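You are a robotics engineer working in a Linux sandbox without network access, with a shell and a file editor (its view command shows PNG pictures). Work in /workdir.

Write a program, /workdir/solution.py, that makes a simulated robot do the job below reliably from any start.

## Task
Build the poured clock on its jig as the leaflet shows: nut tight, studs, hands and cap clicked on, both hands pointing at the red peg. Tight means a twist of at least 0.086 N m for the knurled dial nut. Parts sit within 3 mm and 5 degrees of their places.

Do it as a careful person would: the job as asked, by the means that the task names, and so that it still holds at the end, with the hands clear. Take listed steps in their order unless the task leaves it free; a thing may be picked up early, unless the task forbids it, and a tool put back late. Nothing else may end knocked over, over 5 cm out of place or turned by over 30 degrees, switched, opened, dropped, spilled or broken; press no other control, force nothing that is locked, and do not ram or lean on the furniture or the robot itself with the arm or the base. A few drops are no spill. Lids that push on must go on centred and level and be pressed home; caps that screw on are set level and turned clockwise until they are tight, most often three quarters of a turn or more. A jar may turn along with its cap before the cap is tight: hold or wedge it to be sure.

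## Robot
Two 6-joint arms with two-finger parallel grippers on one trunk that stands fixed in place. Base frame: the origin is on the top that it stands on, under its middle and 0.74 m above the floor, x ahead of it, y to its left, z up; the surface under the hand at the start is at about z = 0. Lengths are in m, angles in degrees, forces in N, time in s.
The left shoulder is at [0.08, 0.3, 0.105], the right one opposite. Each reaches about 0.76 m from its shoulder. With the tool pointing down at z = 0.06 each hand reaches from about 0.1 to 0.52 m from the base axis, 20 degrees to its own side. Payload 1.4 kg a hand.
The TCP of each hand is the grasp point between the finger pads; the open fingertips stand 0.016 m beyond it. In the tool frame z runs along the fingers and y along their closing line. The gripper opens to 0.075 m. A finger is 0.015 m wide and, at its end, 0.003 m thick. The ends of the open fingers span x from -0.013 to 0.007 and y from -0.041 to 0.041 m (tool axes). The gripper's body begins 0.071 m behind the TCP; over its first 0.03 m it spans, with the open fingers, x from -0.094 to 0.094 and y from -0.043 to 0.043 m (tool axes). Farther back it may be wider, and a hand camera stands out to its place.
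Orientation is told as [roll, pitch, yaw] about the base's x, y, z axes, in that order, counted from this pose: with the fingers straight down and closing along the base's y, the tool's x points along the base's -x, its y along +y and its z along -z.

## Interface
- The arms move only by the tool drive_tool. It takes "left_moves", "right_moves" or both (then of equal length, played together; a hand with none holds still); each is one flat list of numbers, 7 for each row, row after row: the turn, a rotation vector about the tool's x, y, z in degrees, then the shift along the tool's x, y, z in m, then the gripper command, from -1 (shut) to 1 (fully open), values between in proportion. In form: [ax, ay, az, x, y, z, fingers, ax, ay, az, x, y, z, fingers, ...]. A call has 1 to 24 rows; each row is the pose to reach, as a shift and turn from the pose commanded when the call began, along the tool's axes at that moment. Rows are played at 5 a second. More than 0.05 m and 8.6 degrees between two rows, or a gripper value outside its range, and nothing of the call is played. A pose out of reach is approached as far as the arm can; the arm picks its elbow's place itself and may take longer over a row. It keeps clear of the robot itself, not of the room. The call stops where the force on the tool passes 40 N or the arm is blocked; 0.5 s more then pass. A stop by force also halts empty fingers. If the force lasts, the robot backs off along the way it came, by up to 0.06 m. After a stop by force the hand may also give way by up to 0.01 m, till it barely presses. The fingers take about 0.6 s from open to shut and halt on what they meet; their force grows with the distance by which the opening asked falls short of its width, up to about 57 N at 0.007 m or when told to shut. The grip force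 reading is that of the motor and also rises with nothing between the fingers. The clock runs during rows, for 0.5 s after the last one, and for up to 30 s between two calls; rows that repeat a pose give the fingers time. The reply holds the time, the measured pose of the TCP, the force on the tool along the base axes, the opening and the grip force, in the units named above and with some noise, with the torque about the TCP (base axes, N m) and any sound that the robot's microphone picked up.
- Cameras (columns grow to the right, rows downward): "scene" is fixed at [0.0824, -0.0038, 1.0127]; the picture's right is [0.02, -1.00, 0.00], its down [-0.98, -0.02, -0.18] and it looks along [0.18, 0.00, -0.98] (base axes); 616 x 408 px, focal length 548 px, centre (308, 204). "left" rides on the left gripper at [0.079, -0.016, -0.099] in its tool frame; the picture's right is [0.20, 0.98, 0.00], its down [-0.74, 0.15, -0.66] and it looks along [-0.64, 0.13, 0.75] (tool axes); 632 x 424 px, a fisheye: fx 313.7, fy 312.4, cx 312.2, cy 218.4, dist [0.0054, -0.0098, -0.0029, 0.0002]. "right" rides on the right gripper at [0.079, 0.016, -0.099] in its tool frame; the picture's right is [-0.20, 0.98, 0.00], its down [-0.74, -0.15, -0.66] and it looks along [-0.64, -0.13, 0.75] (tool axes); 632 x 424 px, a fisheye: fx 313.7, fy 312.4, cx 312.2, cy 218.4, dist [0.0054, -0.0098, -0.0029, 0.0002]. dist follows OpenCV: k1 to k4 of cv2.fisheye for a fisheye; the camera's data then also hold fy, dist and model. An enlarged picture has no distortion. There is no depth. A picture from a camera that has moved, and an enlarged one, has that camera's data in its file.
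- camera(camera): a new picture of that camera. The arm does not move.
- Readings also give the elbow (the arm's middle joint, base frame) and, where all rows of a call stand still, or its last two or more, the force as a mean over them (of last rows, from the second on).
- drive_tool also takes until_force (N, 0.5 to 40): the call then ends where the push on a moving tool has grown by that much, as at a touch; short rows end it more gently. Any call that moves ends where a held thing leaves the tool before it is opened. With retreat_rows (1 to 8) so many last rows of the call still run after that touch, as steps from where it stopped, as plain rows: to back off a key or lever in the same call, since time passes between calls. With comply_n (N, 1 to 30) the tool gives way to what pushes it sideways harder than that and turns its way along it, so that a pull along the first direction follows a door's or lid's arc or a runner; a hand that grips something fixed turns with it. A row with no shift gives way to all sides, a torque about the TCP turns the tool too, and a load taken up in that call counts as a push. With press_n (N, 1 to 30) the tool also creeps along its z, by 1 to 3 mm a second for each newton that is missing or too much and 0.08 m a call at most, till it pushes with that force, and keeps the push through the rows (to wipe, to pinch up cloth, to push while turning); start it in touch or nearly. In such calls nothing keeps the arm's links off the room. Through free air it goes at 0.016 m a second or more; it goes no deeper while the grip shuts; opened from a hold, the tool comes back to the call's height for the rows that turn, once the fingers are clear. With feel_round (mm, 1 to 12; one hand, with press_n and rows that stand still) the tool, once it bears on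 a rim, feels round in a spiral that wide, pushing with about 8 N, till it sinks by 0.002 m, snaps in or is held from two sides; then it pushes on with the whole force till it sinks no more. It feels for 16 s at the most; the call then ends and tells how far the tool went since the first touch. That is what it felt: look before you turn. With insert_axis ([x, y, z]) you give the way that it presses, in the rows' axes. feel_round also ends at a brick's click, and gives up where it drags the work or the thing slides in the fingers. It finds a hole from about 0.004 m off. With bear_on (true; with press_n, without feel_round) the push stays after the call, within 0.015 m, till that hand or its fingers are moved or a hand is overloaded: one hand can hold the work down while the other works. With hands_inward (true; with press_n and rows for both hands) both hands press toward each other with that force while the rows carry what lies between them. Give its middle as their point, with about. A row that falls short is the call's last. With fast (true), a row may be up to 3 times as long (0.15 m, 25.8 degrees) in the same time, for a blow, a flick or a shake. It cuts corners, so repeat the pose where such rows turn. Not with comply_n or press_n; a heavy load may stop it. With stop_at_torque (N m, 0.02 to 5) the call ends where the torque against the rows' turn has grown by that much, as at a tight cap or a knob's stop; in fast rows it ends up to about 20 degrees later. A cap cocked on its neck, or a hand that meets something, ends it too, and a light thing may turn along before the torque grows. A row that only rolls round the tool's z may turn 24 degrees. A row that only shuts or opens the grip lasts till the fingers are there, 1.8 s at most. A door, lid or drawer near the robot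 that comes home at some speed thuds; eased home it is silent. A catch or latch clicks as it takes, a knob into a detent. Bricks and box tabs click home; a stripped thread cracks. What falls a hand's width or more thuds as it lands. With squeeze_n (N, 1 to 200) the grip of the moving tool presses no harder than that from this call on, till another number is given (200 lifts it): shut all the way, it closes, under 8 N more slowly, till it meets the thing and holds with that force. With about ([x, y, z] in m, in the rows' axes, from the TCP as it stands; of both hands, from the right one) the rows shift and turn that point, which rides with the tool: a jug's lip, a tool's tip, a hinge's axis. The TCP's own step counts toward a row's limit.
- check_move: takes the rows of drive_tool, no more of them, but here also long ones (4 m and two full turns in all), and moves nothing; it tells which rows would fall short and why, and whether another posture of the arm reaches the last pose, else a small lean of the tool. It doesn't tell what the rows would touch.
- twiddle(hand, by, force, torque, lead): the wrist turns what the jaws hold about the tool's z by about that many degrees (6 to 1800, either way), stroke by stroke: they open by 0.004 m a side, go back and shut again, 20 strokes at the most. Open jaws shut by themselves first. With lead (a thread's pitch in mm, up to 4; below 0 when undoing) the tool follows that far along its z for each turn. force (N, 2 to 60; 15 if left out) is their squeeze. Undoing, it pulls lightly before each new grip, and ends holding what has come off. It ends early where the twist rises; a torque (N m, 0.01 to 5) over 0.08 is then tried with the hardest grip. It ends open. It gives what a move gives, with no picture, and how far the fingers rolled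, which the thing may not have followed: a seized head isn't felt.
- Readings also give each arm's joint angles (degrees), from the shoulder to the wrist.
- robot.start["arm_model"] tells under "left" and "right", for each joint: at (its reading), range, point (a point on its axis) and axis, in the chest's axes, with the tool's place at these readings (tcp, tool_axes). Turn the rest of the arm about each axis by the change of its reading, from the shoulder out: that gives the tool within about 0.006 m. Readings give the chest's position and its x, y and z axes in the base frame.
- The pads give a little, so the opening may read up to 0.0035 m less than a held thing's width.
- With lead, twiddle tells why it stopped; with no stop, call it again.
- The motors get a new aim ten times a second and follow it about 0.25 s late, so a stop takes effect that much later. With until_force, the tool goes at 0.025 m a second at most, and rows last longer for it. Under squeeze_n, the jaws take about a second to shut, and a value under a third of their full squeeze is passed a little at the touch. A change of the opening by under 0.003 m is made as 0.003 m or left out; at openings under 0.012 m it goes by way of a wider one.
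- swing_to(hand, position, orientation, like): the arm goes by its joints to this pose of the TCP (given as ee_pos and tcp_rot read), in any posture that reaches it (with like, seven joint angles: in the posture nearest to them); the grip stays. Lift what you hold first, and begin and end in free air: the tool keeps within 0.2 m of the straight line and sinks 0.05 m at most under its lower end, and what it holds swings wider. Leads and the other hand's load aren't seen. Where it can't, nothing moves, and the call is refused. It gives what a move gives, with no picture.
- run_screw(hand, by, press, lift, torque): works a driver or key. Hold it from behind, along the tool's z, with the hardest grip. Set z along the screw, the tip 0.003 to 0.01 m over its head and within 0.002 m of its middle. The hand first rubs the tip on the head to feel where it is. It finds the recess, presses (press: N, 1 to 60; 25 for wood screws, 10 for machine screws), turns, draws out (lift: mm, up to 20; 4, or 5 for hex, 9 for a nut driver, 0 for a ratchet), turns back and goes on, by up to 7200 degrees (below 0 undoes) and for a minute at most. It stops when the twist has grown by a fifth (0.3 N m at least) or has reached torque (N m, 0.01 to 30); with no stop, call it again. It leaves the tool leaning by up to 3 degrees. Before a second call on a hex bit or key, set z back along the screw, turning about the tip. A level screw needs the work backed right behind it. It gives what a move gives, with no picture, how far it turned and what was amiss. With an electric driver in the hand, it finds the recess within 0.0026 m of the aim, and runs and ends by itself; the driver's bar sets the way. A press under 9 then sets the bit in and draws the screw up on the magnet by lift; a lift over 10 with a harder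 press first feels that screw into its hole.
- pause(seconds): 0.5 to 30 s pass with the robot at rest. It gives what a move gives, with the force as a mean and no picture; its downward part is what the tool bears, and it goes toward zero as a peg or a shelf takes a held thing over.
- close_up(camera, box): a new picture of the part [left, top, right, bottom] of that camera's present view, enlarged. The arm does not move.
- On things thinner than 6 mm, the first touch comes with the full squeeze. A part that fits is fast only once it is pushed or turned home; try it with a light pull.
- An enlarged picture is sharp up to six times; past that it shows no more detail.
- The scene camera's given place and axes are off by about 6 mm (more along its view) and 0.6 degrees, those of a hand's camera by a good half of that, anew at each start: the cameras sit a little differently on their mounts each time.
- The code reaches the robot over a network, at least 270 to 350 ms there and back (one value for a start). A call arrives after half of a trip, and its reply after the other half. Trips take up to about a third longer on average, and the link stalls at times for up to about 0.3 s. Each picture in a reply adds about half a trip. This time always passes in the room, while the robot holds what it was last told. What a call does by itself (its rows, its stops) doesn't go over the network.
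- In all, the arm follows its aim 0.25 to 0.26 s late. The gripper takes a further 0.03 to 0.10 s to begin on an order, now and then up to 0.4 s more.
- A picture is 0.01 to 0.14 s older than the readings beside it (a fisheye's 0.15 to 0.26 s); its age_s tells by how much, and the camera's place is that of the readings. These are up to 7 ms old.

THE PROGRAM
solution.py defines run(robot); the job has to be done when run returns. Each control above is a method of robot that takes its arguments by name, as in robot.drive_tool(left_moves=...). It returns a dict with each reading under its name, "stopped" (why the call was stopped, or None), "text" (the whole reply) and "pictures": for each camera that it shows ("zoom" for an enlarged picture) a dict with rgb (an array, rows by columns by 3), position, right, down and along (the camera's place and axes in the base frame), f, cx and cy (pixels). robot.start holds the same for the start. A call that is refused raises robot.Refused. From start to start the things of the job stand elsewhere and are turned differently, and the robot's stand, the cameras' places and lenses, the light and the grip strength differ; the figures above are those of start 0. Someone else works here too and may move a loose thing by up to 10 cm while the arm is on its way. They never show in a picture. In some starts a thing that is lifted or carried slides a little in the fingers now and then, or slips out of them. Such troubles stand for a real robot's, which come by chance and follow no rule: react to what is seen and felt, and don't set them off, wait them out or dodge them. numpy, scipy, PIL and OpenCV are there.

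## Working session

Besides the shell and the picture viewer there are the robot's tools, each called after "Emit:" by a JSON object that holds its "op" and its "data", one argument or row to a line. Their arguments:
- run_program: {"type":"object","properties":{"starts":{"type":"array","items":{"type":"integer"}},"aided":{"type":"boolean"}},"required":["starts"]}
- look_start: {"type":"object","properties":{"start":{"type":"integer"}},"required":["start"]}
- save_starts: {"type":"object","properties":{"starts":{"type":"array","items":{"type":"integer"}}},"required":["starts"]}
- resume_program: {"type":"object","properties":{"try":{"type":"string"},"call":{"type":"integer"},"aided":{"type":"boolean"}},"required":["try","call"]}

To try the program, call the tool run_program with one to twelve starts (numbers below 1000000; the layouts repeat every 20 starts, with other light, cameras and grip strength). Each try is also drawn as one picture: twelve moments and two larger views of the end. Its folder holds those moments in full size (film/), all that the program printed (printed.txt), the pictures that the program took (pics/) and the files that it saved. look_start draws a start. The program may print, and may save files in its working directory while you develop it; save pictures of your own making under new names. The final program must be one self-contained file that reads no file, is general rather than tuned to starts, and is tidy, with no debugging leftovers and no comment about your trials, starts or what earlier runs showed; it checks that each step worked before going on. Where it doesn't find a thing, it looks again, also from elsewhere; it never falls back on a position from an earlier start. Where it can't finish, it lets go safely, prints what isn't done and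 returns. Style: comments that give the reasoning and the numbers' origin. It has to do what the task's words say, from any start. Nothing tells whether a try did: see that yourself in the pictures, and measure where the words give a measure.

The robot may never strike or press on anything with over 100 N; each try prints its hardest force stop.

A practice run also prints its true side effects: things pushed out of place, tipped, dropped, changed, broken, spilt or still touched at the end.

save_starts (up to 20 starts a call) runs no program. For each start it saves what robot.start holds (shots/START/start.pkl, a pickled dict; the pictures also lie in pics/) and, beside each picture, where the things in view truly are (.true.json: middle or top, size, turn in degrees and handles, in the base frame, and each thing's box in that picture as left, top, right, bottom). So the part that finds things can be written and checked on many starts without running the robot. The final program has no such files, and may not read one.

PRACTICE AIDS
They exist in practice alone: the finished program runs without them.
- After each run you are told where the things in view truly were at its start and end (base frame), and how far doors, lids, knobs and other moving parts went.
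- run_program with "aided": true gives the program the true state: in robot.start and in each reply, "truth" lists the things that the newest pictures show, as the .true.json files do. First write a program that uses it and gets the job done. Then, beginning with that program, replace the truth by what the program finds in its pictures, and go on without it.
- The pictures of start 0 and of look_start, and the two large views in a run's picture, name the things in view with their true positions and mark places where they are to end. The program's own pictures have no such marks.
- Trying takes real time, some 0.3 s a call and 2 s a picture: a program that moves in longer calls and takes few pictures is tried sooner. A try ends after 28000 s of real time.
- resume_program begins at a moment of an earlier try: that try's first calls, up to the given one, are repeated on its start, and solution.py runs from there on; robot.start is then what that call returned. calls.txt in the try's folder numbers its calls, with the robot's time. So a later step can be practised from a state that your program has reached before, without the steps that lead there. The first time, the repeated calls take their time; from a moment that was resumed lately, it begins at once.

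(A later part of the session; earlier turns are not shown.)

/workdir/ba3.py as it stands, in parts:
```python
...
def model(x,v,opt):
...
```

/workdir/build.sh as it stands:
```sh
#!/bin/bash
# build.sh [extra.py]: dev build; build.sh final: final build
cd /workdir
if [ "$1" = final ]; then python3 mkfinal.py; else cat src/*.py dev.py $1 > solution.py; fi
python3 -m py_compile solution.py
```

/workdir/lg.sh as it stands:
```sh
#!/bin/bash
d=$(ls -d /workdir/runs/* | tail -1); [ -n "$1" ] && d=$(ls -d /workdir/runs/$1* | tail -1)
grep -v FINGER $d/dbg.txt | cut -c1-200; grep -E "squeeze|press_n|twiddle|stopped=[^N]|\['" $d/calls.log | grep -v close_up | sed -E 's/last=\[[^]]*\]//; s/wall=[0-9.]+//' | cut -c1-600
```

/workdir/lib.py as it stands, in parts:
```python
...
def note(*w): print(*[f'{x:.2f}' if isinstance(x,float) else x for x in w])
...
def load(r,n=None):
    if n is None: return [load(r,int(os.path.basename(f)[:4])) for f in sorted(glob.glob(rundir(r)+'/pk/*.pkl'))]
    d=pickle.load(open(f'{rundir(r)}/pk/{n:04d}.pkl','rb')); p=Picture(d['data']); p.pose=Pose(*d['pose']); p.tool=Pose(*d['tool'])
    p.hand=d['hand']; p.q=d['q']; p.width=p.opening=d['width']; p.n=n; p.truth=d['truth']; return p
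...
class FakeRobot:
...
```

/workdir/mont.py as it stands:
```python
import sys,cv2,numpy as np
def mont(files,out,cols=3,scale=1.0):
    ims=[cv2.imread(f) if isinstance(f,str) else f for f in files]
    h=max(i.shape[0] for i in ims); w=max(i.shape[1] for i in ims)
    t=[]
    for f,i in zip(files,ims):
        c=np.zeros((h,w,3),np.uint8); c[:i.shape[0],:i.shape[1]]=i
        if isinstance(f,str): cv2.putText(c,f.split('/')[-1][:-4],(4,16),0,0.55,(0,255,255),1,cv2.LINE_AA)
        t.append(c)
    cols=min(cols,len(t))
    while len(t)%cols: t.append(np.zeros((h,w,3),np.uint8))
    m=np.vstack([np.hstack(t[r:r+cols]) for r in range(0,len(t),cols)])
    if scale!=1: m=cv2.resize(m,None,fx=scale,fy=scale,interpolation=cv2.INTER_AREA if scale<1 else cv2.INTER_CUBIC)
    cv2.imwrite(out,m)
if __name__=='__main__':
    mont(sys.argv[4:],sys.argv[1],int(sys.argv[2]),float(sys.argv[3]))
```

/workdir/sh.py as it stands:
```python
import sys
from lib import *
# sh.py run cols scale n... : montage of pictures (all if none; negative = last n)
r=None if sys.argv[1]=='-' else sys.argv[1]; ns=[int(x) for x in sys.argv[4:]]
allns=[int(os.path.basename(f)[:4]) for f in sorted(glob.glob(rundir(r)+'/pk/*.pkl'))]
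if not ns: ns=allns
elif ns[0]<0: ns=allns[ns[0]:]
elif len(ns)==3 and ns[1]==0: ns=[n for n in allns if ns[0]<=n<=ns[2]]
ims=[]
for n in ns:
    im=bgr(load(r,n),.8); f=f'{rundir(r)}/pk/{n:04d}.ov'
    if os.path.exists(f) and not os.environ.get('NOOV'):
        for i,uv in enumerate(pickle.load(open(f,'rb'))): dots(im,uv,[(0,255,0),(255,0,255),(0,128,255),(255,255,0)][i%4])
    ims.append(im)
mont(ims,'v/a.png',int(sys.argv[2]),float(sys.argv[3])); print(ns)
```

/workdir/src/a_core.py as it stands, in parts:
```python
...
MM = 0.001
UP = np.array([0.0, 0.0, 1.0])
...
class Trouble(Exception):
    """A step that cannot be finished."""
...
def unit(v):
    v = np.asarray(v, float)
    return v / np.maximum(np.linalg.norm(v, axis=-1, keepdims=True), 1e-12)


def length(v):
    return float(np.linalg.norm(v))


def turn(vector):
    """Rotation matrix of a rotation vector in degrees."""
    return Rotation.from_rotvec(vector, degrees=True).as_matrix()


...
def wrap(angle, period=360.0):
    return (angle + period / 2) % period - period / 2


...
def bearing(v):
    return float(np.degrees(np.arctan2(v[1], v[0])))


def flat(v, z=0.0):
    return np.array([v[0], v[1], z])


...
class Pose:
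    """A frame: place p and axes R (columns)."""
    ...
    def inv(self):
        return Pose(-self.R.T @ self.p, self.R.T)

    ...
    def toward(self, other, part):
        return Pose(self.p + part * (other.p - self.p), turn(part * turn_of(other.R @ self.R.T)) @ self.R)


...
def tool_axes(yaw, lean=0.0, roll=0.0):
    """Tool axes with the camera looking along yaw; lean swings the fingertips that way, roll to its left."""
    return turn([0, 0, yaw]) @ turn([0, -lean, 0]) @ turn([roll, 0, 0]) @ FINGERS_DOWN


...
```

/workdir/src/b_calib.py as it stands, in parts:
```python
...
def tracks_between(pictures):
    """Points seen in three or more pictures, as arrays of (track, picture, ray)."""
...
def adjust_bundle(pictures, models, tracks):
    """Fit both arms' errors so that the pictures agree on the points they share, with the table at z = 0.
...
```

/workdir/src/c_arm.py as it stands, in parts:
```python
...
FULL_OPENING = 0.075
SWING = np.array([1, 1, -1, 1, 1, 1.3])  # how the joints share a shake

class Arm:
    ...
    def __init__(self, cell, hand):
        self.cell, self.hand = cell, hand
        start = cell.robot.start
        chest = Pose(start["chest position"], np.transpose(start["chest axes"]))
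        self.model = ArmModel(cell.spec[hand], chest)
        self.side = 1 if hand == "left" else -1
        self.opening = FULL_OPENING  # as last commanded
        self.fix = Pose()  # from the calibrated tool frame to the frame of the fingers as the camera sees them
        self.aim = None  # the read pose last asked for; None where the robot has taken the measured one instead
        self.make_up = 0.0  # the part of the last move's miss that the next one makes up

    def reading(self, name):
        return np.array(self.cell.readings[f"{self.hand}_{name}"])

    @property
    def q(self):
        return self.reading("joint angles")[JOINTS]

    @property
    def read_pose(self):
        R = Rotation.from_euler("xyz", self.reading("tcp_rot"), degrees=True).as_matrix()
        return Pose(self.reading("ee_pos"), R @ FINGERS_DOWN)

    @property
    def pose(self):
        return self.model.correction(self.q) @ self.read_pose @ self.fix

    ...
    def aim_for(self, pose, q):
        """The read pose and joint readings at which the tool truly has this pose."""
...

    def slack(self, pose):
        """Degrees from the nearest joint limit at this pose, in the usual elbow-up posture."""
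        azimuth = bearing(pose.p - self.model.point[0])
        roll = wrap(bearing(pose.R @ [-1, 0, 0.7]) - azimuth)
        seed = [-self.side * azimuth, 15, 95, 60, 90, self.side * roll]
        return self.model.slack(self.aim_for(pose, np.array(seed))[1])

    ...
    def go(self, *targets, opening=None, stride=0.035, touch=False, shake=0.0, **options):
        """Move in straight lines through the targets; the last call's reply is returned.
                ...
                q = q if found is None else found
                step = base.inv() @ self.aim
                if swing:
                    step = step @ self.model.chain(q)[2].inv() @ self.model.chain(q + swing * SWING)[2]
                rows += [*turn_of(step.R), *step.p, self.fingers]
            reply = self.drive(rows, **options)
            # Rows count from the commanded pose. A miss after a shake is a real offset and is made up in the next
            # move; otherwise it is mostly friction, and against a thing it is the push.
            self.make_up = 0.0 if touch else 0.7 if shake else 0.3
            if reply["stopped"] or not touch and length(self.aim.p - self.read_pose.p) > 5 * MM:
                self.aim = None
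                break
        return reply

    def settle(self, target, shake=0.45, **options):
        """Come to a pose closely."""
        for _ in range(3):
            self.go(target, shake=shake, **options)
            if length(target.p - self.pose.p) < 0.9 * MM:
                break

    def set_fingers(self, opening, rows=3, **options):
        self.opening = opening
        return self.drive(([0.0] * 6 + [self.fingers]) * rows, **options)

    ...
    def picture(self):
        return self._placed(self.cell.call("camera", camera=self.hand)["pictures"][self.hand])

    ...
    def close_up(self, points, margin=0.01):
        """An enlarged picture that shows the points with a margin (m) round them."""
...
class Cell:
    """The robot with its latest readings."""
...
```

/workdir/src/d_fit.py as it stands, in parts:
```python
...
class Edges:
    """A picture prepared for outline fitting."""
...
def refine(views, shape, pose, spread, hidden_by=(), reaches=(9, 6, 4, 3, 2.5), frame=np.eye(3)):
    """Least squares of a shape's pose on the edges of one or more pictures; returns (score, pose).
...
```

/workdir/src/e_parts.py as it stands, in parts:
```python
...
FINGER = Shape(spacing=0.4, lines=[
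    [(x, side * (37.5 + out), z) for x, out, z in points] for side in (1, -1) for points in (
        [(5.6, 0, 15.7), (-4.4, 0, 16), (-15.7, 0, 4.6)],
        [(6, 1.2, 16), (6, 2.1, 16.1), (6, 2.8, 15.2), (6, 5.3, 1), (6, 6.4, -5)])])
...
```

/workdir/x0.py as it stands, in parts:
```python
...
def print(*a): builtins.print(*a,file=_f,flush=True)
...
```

Emit:
{"op": "resume_program", "data": {
  "try": "021_start6",
  "call": 424
}}

```text
start 6: the program ran to its end; ended at 1027 s after 62 calls; force stops 0; side effects: ck tip is still touched; picture: runs/022_start6/film.png
truly, at the start (base frame, m): clock jig middle [0.312, -0.003, 0.023], turned -90.0 degrees; clock movement middle [0.369, -0.418, 0.027], turned -15.0 degrees; rubber washer middle [0.307, -0.253, 0.018], turned -90.0 degrees; poured clock face middle [0.308, 0.227, 0.034], turned -99.0 degrees; knurled dial nut middle [0.252, -0.338, 0.013], turned -90.0 degrees; hour stud middle [0.247, -0.158, 0.02], turned -90.0 degrees; hour stud middle [0.247, -0.2, 0.02], turned -90.0 degrees; hour stud middle [0.247, -0.242, 0.02], turned -90.0 degrees; hour stud middle [0.247, -0.284, 0.02], turned -90.0 degrees; short hour hand middle [0.391, -0.253, 0.02], turned -90.0 degrees; long minute hand middle [0.377, -0.308, 0.02], turned -90.0 degrees; centre cap middle [0.291, -0.302, 0.014], turned 52.0 degrees; clock parts board middle [0.327, -0.253, 0.011], turned -90.0 degrees; clock face board middle [0.308, 0.227, 0.016], turned -99.0 degrees; purple t-shirt middle [0.568, 0.397, 0.035], its own corners (two of the hem, then the upper outer ends) [[0.649, 0.392, 0.002], [0.573, 0.374, 0.001], [0.552, 0.495, 0.001], [0.629, 0.324, 0.003]], the middle of its top edge [0.476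, 0.45, 0.002], 17% lying open; pair of blue shorts middle [0.583, -0.434, 0.034], its own corners (two of the hem, then the upper outer ends) [[0.629, -0.444, 0.001], [0.62, -0.315, 0.001], [0.516, -0.316, 0.006], [0.49, -0.464, 0.002]], the middle of its top edge [0.563, -0.358, 0.001], 18% lying open
truly, at the end (base frame, m): clock jig middle [0.312, -0.003, 0.023], turned -90.0 degrees; clock movement middle [0.312, -0.002, 0.045], turned -1.0 degrees; poured clock face middle [0.312, -0.002, 0.04], turned -91.0 degrees; knurled dial nut middle [0.312, -0.002, 0.047], turned -95.0 degrees; hour stud middle [0.372, -0.002, 0.046], turned -69.0 degrees; hour stud middle [0.313, 0.058, 0.046], turned -69.0 degrees; hour stud middle [0.252, -0.001, 0.046], turned -69.0 degrees; hour stud middle [0.312, -0.062, 0.046], turned -70.0 degrees; short hour hand middle [0.331, -0.002, 0.056], turned -90.0 degrees; long minute hand middle [0.342, -0.002, 0.064], turned -91.0 degrees; centre cap middle [0.306, 0.001, 0.08], turned 50.0 degrees; clock face board middle [0.308, 0.227, 0.016], turned -99.0 degrees; clock leaflet middle [0.566, 0.002, 0.133], turned -85.0 degrees; clock parts board middle [0.327, -0.253, 0.011], turned -90.0 degrees; purple t-shirt middle [0.568, 0.397, 0.035], its own corners (two of the hem, then the upper outer ends) [[0.649, 0.392, 0.002], [0.573, 0.374, 0.001], [0.552, 0.495, 0.001], [0.629, 0.324, 0.003]], the middle of its top edge [0.476, 0.45, 0.002], 17% lying open
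```

```bash
cd /workdir && ./lg.sh | grep -v squeeze | grep -vE "held|miss|drive_tool"|cut -c1-120; python3 sh.py - 5 .55 -10
```

```text
[426]   fit CAP [426] 0.99 [ 292.08 -300.88    9.  ] [ 0.  0. -0.] d [ 0.05 -0.08  0.  ]
[429]   fit CAP [429] 0.90 [ 292.12 -301.64    9.  ] [ 0.  0. -0.] d [0.18 0.09 0.  ]
[431]   fit CAP [431] 0.89 [ 292.07 -301.83    9.  ] [ 0.  0. -0.] d [ 0.15 -0.02  0.  ]
[433]   fit CAP [433] 0.98 [ 293.25 -301.32   20.17] [-0.24  1.03  0.1 ] d [0.65 0.17 0.04]
[435] SAVED cap0 435
[436]   fit CAP [436] 0.94 [311.27  -2.17  76.94] [-0.23  0.    0.16] d [-0.4  -0.19  0.  ]
[436]   fit SHAFT [436] 0.31 [313.25  -1.51  18.  ] [0. 0. 0.] d [ 0.27 -0.09  0.  ]
[436] lineup [1.97 0.59] 9.44 [ 0.23 -0.   -0.16]
[438] rest (0, 0) [-0.34 -0.31  2.19] -1.60 [-0.   -0.01  2.05] [-1.  -0.5  0.4]
[442]   fit CAP [442] 0.92 [313.45  -0.93  74.89] [-0.07 -0.13 -0.09] d [-0.39  0.18  0.  ]
[442]   fit SHAFT [442] 0.38 [313.77  -1.7   18.  ] [0. 0. 0.] d [0.09 0.1  0.  ]
[442] lineup [ 0.37 -0.79] 7.38 [0.07 0.13 0.09]
[444] rest (0, 0) [-0.81  0.1   2.25] 0.10 [-0.51  0.18  2.06] [-3.2 -1.8 -0.9]
[447]   fit CAP [447] 0.94 [314.47  -1.25  75.22] [ 0.13  0.02 -0.14] d [ 0.11 -0.04  0.  ]
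[447]   fit SHAFT [447] 0.61 [313.64  -1.75  18.  ] [0. 0. 0.] d [-0.13 -0.06  0.  ]
[447] lineup [-0.83 -0.47] 7.72 [-0.13 -0.02  0.14]
[449] rest (0, 0) [-0.94  0.29  2.67] 1.30 [-0.33  0.2   2.12] [-3.7 -4.4 -2.2]
[452]   fit CAP [452] 0.89 [313.75  -2.21  74.3 ] [-0.04  0.32 -0.09] d [ 0.45 -0.32  0.  ]
[452]   fit SHAFT [452] 0.34 [313.78  -1.88  18.  ] [0. 0. 0.] d [0.13 0.04 0.  ]
[452] lineup [-0.07  0.31] 6.82 [ 0.04 -0.32  0.09]
[454] rest (0.8, 0) [-0.73 -0.3   2.82] 1.10 [-1.12  0.1   1.76] [ 0.1 -0.5  1.3]
[457]   fit CAP [457] 0.93 [313.33  -1.12  74.56] [-0.01  0.09  0.01] d [-0.42  0.14  0.  ]
[457]   fit SHAFT [457] 0.14 [313.7   -1.11  18.  ] [0. 0. 0.] d [ 0.01 -0.06  0.  ]
[457] lineup [0.35 0.01] 7.06 [ 0.01 -0.09 -0.01]
[459] rest (-0.8, 0) [-0.42 -0.09  2.54] 1.70 [ 0.01 -0.3   1.87] [-0.2 -0.1  1.7]
[462]   fit CAP [462] 0.93 [313.69  -1.19  75.2 ] [-0.05 -0.11  0.  ] d [-0.32  0.22  0.  ]
[462]   fit SHAFT [462] 0.32 [313.14  -1.92  18.  ] [0. 0. 0.] d [ 0.15 -0.06  0.  ]
[462] lineup [-0.52 -0.74] 7.69 [ 0.05  0.11 -0.  ]
[464] rest (0, 0.8) [-0.25 -0.35  2.27] 1.00 [-0.58  0.24  1.78] [-3.  -3.5  0.1]
[467]   fit CAP [467] 0.91 [312.92  -2.14  74.17] [-0.1   0.33  0.13] d [0.18 0.05 0.  ]
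[467]   fit SHAFT [467] -0.02 [310.63  -1.39  18.  ] [0. 0. 0.] d [-0.48 -0.08  0.  ]
[467] lineup [-2.4   0.72] 6.68 [ 0.1  -0.33 -0.13]
[469] rest (0, -0.8) [1.19 0.8  1.9 ] 4.30 [1.47 0.5  1.72] [0.4 1.2 2.6]
[472]   fit CAP [472] 0.92 [311.12  -1.44  74.3 ] [-0.01 -0.25 -0.03] d [-0.21 -0.17  0.  ]
[472]   fit SHAFT [472] 0.12 [309.21  -0.42  18.  ] [0. 0. 0.] d [ 0.09 -0.2   0.  ]
[472] lineup [-1.82  1.01] 6.79 [0.01 0.25 0.03]
[474] rest (1.4, 0) [-0.76 -0.2   3.99] 8.60 [ 0.16 -0.49  1.67] [2.3 2.4 4.7]
[477]   fit CAP [477] 0.17 [309.58  -0.87  74.23] [-0.13 -0.04  0.04] d [ 0.12 -0.11  0.  ]
[477]   fit SHAFT [477] 0.17 [308.26   1.07  18.  ] [0. 0. 0.] d [ 0.2  -0.05  0.  ]
[477] lineup [-1.31  1.9 ] 6.73 [ 0.13  0.04 -0.04]
[479] rest (0, 1.4) [ 0.37 -1.46  4.05] 4.70 [ 1.54 -0.05  4.16] [1.2 2.5 6.8]
[482]   fit CAP [482] 0.89 [308.62   1.27  74.73] [0.06 0.1  0.07] d [ 0.09 -0.25  0.  ]
[482]   fit SHAFT [482] 0.12 [306.52   1.39  18.  ] [0. 0. 0.] d [ 0.27 -0.13  0.  ]
[482] lineup [-2.14  0.15] 7.23 [-0.06 -0.1  -0.07]
[484] rest (-1.4, 0) [ 1.45 -0.33  4.09] 7.30 [ 1.21 -0.12  3.86] [-1.1 -0.3  6.4]
[439, 442, 447, 452, 457, 462, 467, 472, 477, 482]
```

View /workdir/v/a.png

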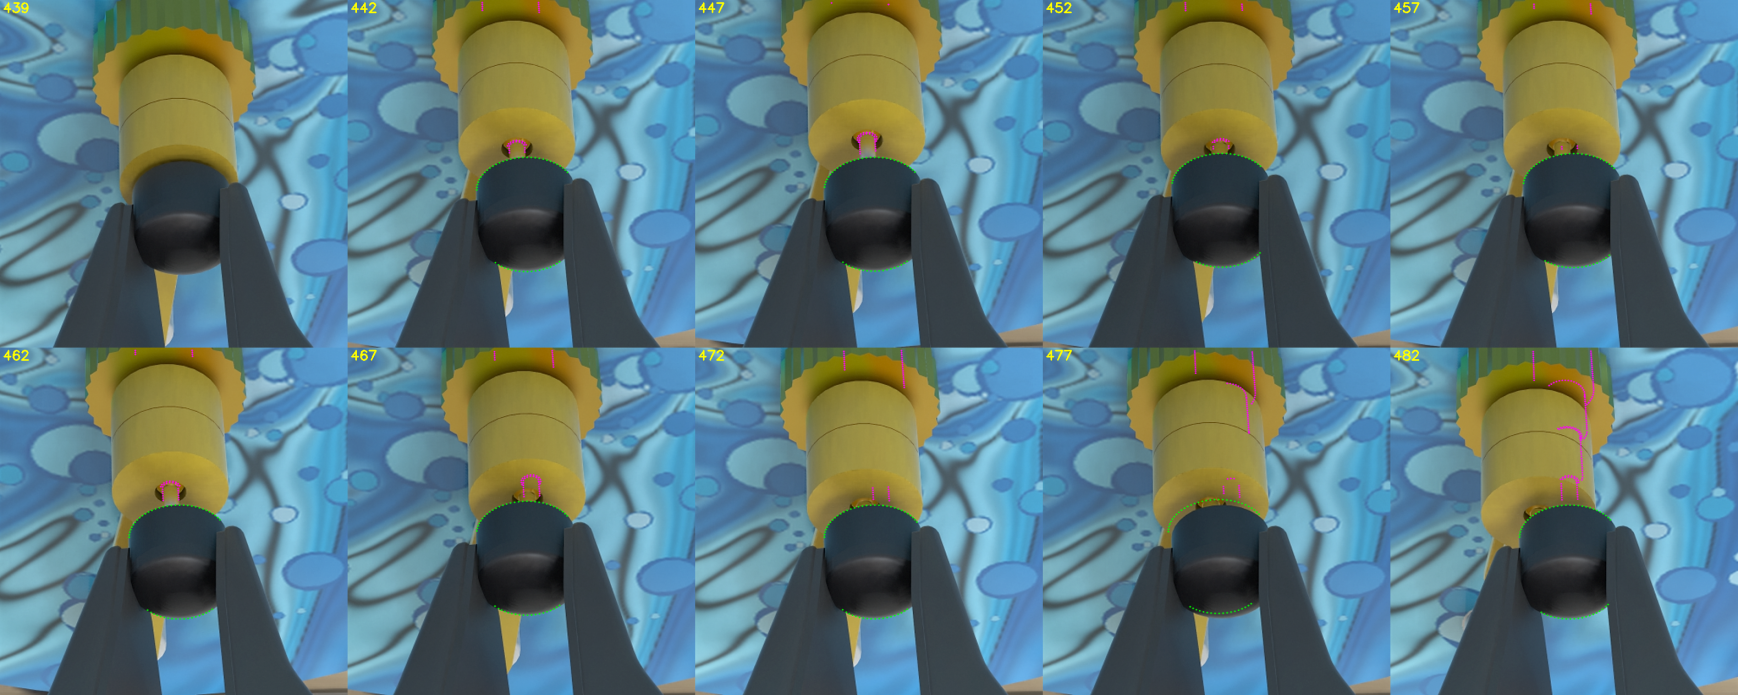

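```bash
cd /workdir
python3 - <<'EOF'
import json,glob
for i in range(20):
    seen={}
    for c in ['scene','right','left']:
        for t in json.load(open(f'/workdir/shots/{i}/pics/000_{c}.true.json'))['things']:
            if not any(k in t['name'] for k in ['stud','hand','cap','nut','washer','movement','poured']): seen[t['name']]=t
    print(i,' '.join(f"{n.split()[-1] if 'board' not in n else n.split()[1]}{[round(x*1000) for x in t['centre'][:2]]}"+(f"{[round(x*1000) for x in t['size']]}y{t.get('yaw',0):.0f}" if 'leaf' in n or i==0 else '') for n,t in sorted(seen.items())))
EOF
```

```text
Traceback (most recent call last):
  File "<stdin>", line 7, in <module>
  File "<stdin>", line 7, in <genexpr>
KeyError: 'size'
```

```bash
cd /workdir && python3 - <<'EOF'
import json,glob
for i in range(20):
    seen={}
    for c in ['scene','right','left']:
        for t in json.load(open(f'/workdir/shots/{i}/pics/000_{c}.true.json'))['things']:
            if not any(k in t['name'] for k in ['stud','hand','cap','nut','washer','movement','poured']): seen[t['name']]=t
    print(i,' '.join(f"{n.split()[-1] if 'board' not in n else n.split()[1]}{[round(x*1000) for x in t['centre'][:2]]}".replace(' ','')+(f"{[round(x*1000) for x in t.get('size',[])]}y{t.get('yaw',0):.0f}".replace(' ','') if 'leaf' in n or i==0 else '') for n,t in sorted(seen.items())))
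EOF
```

```text
0 face[302,239][220,210,31]y-92 jig[312,-3][150,180,46]y-90 parts[328,-249][260,210,22]y-89 shorts[583,-434][]y0 t-shirt[568,397][]y0
1 face[328,250] jig[312,-53] parts[327,-303] shorts[583,-484] t-shirt[568,347]
2 face[316,258] jig[327,-29] parts[327,-253] shorts[583,-434] t-shirt[568,397]
3 face[301,237] jig[312,-3] parts[327,-253] shorts[583,-434] t-shirt[568,397]
4 face[261,364] jig[262,97] leaflet[529,126][420,193,265]y-93 parts[277,-153] shorts[533,-334]
5 face[327,168] jig[312,-53] parts[332,-306] shorts[583,-484] t-shirt[568,347]
6 face[308,227] jig[312,-3] parts[327,-253] shorts[583,-434] t-shirt[568,397]
7 face[331,251] jig[273,-54] parts[327,-303] shorts[583,-484] t-shirt[568,347]
8 face[307,264] jig[312,-3] parts[327,-253] shorts[583,-434] t-shirt[568,397]
9 face[287,260] jig[312,-3] parts[327,-253] shorts[583,-434] t-shirt[568,397]
10 face[314,256] jig[289,0] parts[326,-265] shorts[583,-434] t-shirt[568,397]
11 face[332,333] jig[312,47] parts[334,-203] shorts[583,-384] t-shirt[568,447]
12 face[331,228] jig[312,-3] parts[327,-253] shorts[583,-434] t-shirt[568,397]
13 face[312,281] jig[334,1] parts[326,-248] shorts[583,-434] t-shirt[568,397]
14 face[276,209] jig[273,-48] parts[277,-303] shorts[533,-484] t-shirt[518,347]
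15 face[281,226] jig[243,-33] parts[277,-303] shorts[533,-484] t-shirt[518,347]
16 face[235,306] jig[262,47] parts[284,-205] shorts[533,-384] t-shirt[518,447]
17 face[283,213] jig[312,-3] parts[327,-253] shorts[583,-434] t-shirt[568,397]
18 face[296,265] jig[325,24] parts[329,-246] shorts[583,-434] t-shirt[568,397]
19 face[293,273] jig[312,47] parts[327,-203] shorts[583,-384] t-shirt[568,447]
```

```bash
cd /workdir && python3 - <<'EOF'
s=open('src/c_arm.py').read()
a=s.index('    def slack(self, pose):'); b=s.index('    @property\n    def fingers')
s=s[:a]+'''    def joints_for(self, pose):
        """Joint readings for a pose in the usual elbow-up posture, limits ignored; None if out of reach."""
        azimuth = bearing(pose.p - self.model.point[0])
        roll = wrap(bearing(np.cross(UP, pose.R[:, 1]) * -1) - azimuth)
        return self.aim_for(pose, np.array([-self.side * azimuth, 15, 95, 60, 90, self.side * roll]))[1]

    def slack(self, pose):
        """Degrees from the nearest joint limit at this pose."""
        return self.model.slack(self.joints_for(pose))

'''+s[b:]
s=s.replace("np.cross(UP, pose.R[:, 1]) * -1","np.cross(pose.R[:, 1], UP)")
a=s.index('    def settle(')
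b=s.index('    def set_fingers')
s=s[:a]+'''    def raised(self, pose):
        """The pose straight above this one at which hand and load clear all things; it leans out if it must."""
        points = GRIPPER if self.load is None else np.vstack([GRIPPER, self.load.points])
        outward = np.cross(unit(flat(pose.p - self.model.point[0])), UP)
        for lean in (0, 4, 8, 13, 20):
            R = turn(outward * lean) @ pose.R
            high = Pose(flat(pose.p, max(pose.p[2], CLEAR_LEVEL - (points @ R[2]).min())), R)
            if self.slack(high) > 0:
                break
        return high

    def travel(self, target, opening=None, shake=0.0):
        """Go up, across and down to the target, turning the way round that the wrist allows."""
        for _ in range(3):
            first, last = self.raised(self.pose), self.raised(target)
            q = self.joints_for(last)
            if q is None:
                break
            expected = self.side * (q - self.q) @ [-1, 0, 0, 0, 0, 1]
            change = last.R @ first.R.T
            twist = expected + wrap(bearing([change[0, 0] + change[1, 1], change[1, 0] - change[0, 1]]) - expected)
            untwisted = Pose(last.p, turn(-twist * UP) @ last.R)
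            way = []
            for part in np.linspace(0, 1, int(abs(twist) / 60) + 2):
                between = first.toward(untwisted, part)
                way.append(Pose(between.p, turn(part * twist * UP) @ between.R))
            self.go(*way, target, opening=opening, shake=shake)
            if length(target.p - self.pose.p) < 8 * MM:
                return
        raise Trouble(f"the {self.hand} arm does not get to its place")

'''+s[b:]
s=s.replace('''SWING = np.array''','''CLEAR_LEVEL = 0.086  # the finished clock stands 78 mm high, and nothing near it is taller
# Outer corners of the open fingertips and of the gripper's body (tool frame), from the robot's description.
GRIPPER = np.array([*itertools.product((-0.013, 0.007), (-0.041, 0.041), [0.016]),
                    *itertools.product((-0.094, 0.094), (-0.043, 0.043), [-0.071])])
SWING = np.array''')
s=s.replace('''        self.make_up = 0.0  # the part''','''        self.load = None  # what the fingers hold
        self.make_up = 0.0  # the part''')
s=s.replace("0.7 if shake else 0.3","0.6 if shake else 0.3")
open('src/c_arm.py','w').write(s)
EOF
cat > src/f_survey.py <<'EOF'


# ---------------------------------------------------------------- the survey

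# Views for the right hand, mirrored for the left: x, y, z (m), then yaw, lean and roll (degrees). They cover the
# table and vary every joint. The fingertips stay over 90 mm high, as the arms are not calibrated yet.
SURVEY = [(0.33, -0.25, 0.12, 0, 25, 0), (0.33, -0.27, 0.13, 0, 0, -25), (0.28, -0.31, 0.12, -85, 0, 0),
          (0.25, -0.33, 0.15, -85, 30, 0), (0.21, -0.38, 0.15, 0, 0, 0), (0.20, -0.20, 0.15, 0, 0, 0),
          (0.29, -0.25, 0.11, 0, 0, 0), (0.30, -0.22, 0.12, 90, 0, 0), (0.26, -0.20, 0.15, 100, 30, 0),
          (0.30, 0.0, 0.115, 110, 5, 0), (0.31, 0.02, 0.12, 50, 30, 0), (0.29, 0.0, 0.115, 0, 5, 0),
          (0.28, -0.02, 0.115, -45, 0, 0)]


def view_pose(arm, x, y, z, yaw, lean, roll):
    flip = -arm.side
    return Pose([x, flip * y, z], tool_axes(flip * yaw, lean, flip * roll))


def park(arm):
    arm.travel(view_pose(arm, 0.22, -0.42, 0.12, -30, 15, 0))


def survey(cell):
    """Calibrate both arms on the table's own marks; returns the pictures, with their cameras' fitted poses."""
    pictures = []
    for arm in cell.arms.values():
        for view in SURVEY:
            arm.travel(view_pose(arm, *view), shake=0.3)
            pictures.append(arm.picture())
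        park(arm)
    miss = adjust_bundle(pictures, {hand: arm.model for hand, arm in cell.arms.items()}, tracks_between(pictures))
    note("bundle miss", miss)
    for arm in cell.arms.values():
        arm.aim = None
        views = [Edges(arm.close_up(arm.pose @ [0, side * 0.0385, 0.01], 0.014)) for side in (1, -1)]
        score, fingers = refine(views, FINGER, arm.pose, [0.1, 0.1, 0.1, 3, 3, 3], reaches=(30, 20, 14, 9, 6, 4, 3, 2.5))
        arm.fix = arm.pose.inv() @ fingers
        note(arm.hand, "fix", score, arm.fix.p * 1000)
    return pictures
EOF
cat > e13.py <<'EOF'
exec(open('/workdir/ecommon.py').read())
def run(robot):
    c=Cell(robot); P=survey(c); n=int(_os.getcwd().split('start')[-1])
    _os.makedirs('/workdir/sv',exist_ok=True)
    _pk.dump(dict(poses={p.n:(p.pose.p,p.pose.R) for p in P},dir=_os.getcwd(),errors={h:a.model.errors for h,a in c.arms.items()},fix={h:(a.fix.p,a.fix.R) for h,a in c.arms.items()}),open(f'/workdir/sv/{n}.pkl','wb'))
EOF
cat > t9.py <<'EOF'
from lib import *
c=Cell(FakeRobot(6))
for a in c.arms.values():
    print([round(a.slack(view_pose(a,*v))) for v in SURVEY], a.model.low, a.model.high)
EOF
python3 t9.py; ./build.sh e13.py
```

```text
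[38, 5, 13, 4, 5, 5, 16, 14, 8, 10, 45, 11, 12] [-148.  -88.    2.  -88.    2. -118.] [173. 118. 175.  88. 178. 118.]
[38, 5, 13, 4, 5, 5, 16, 14, 8, 10, 45, 11, 12] [-148.  -88.    2.  -88.    2. -118.] [173. 118. 175.  88. 178. 118.]
```

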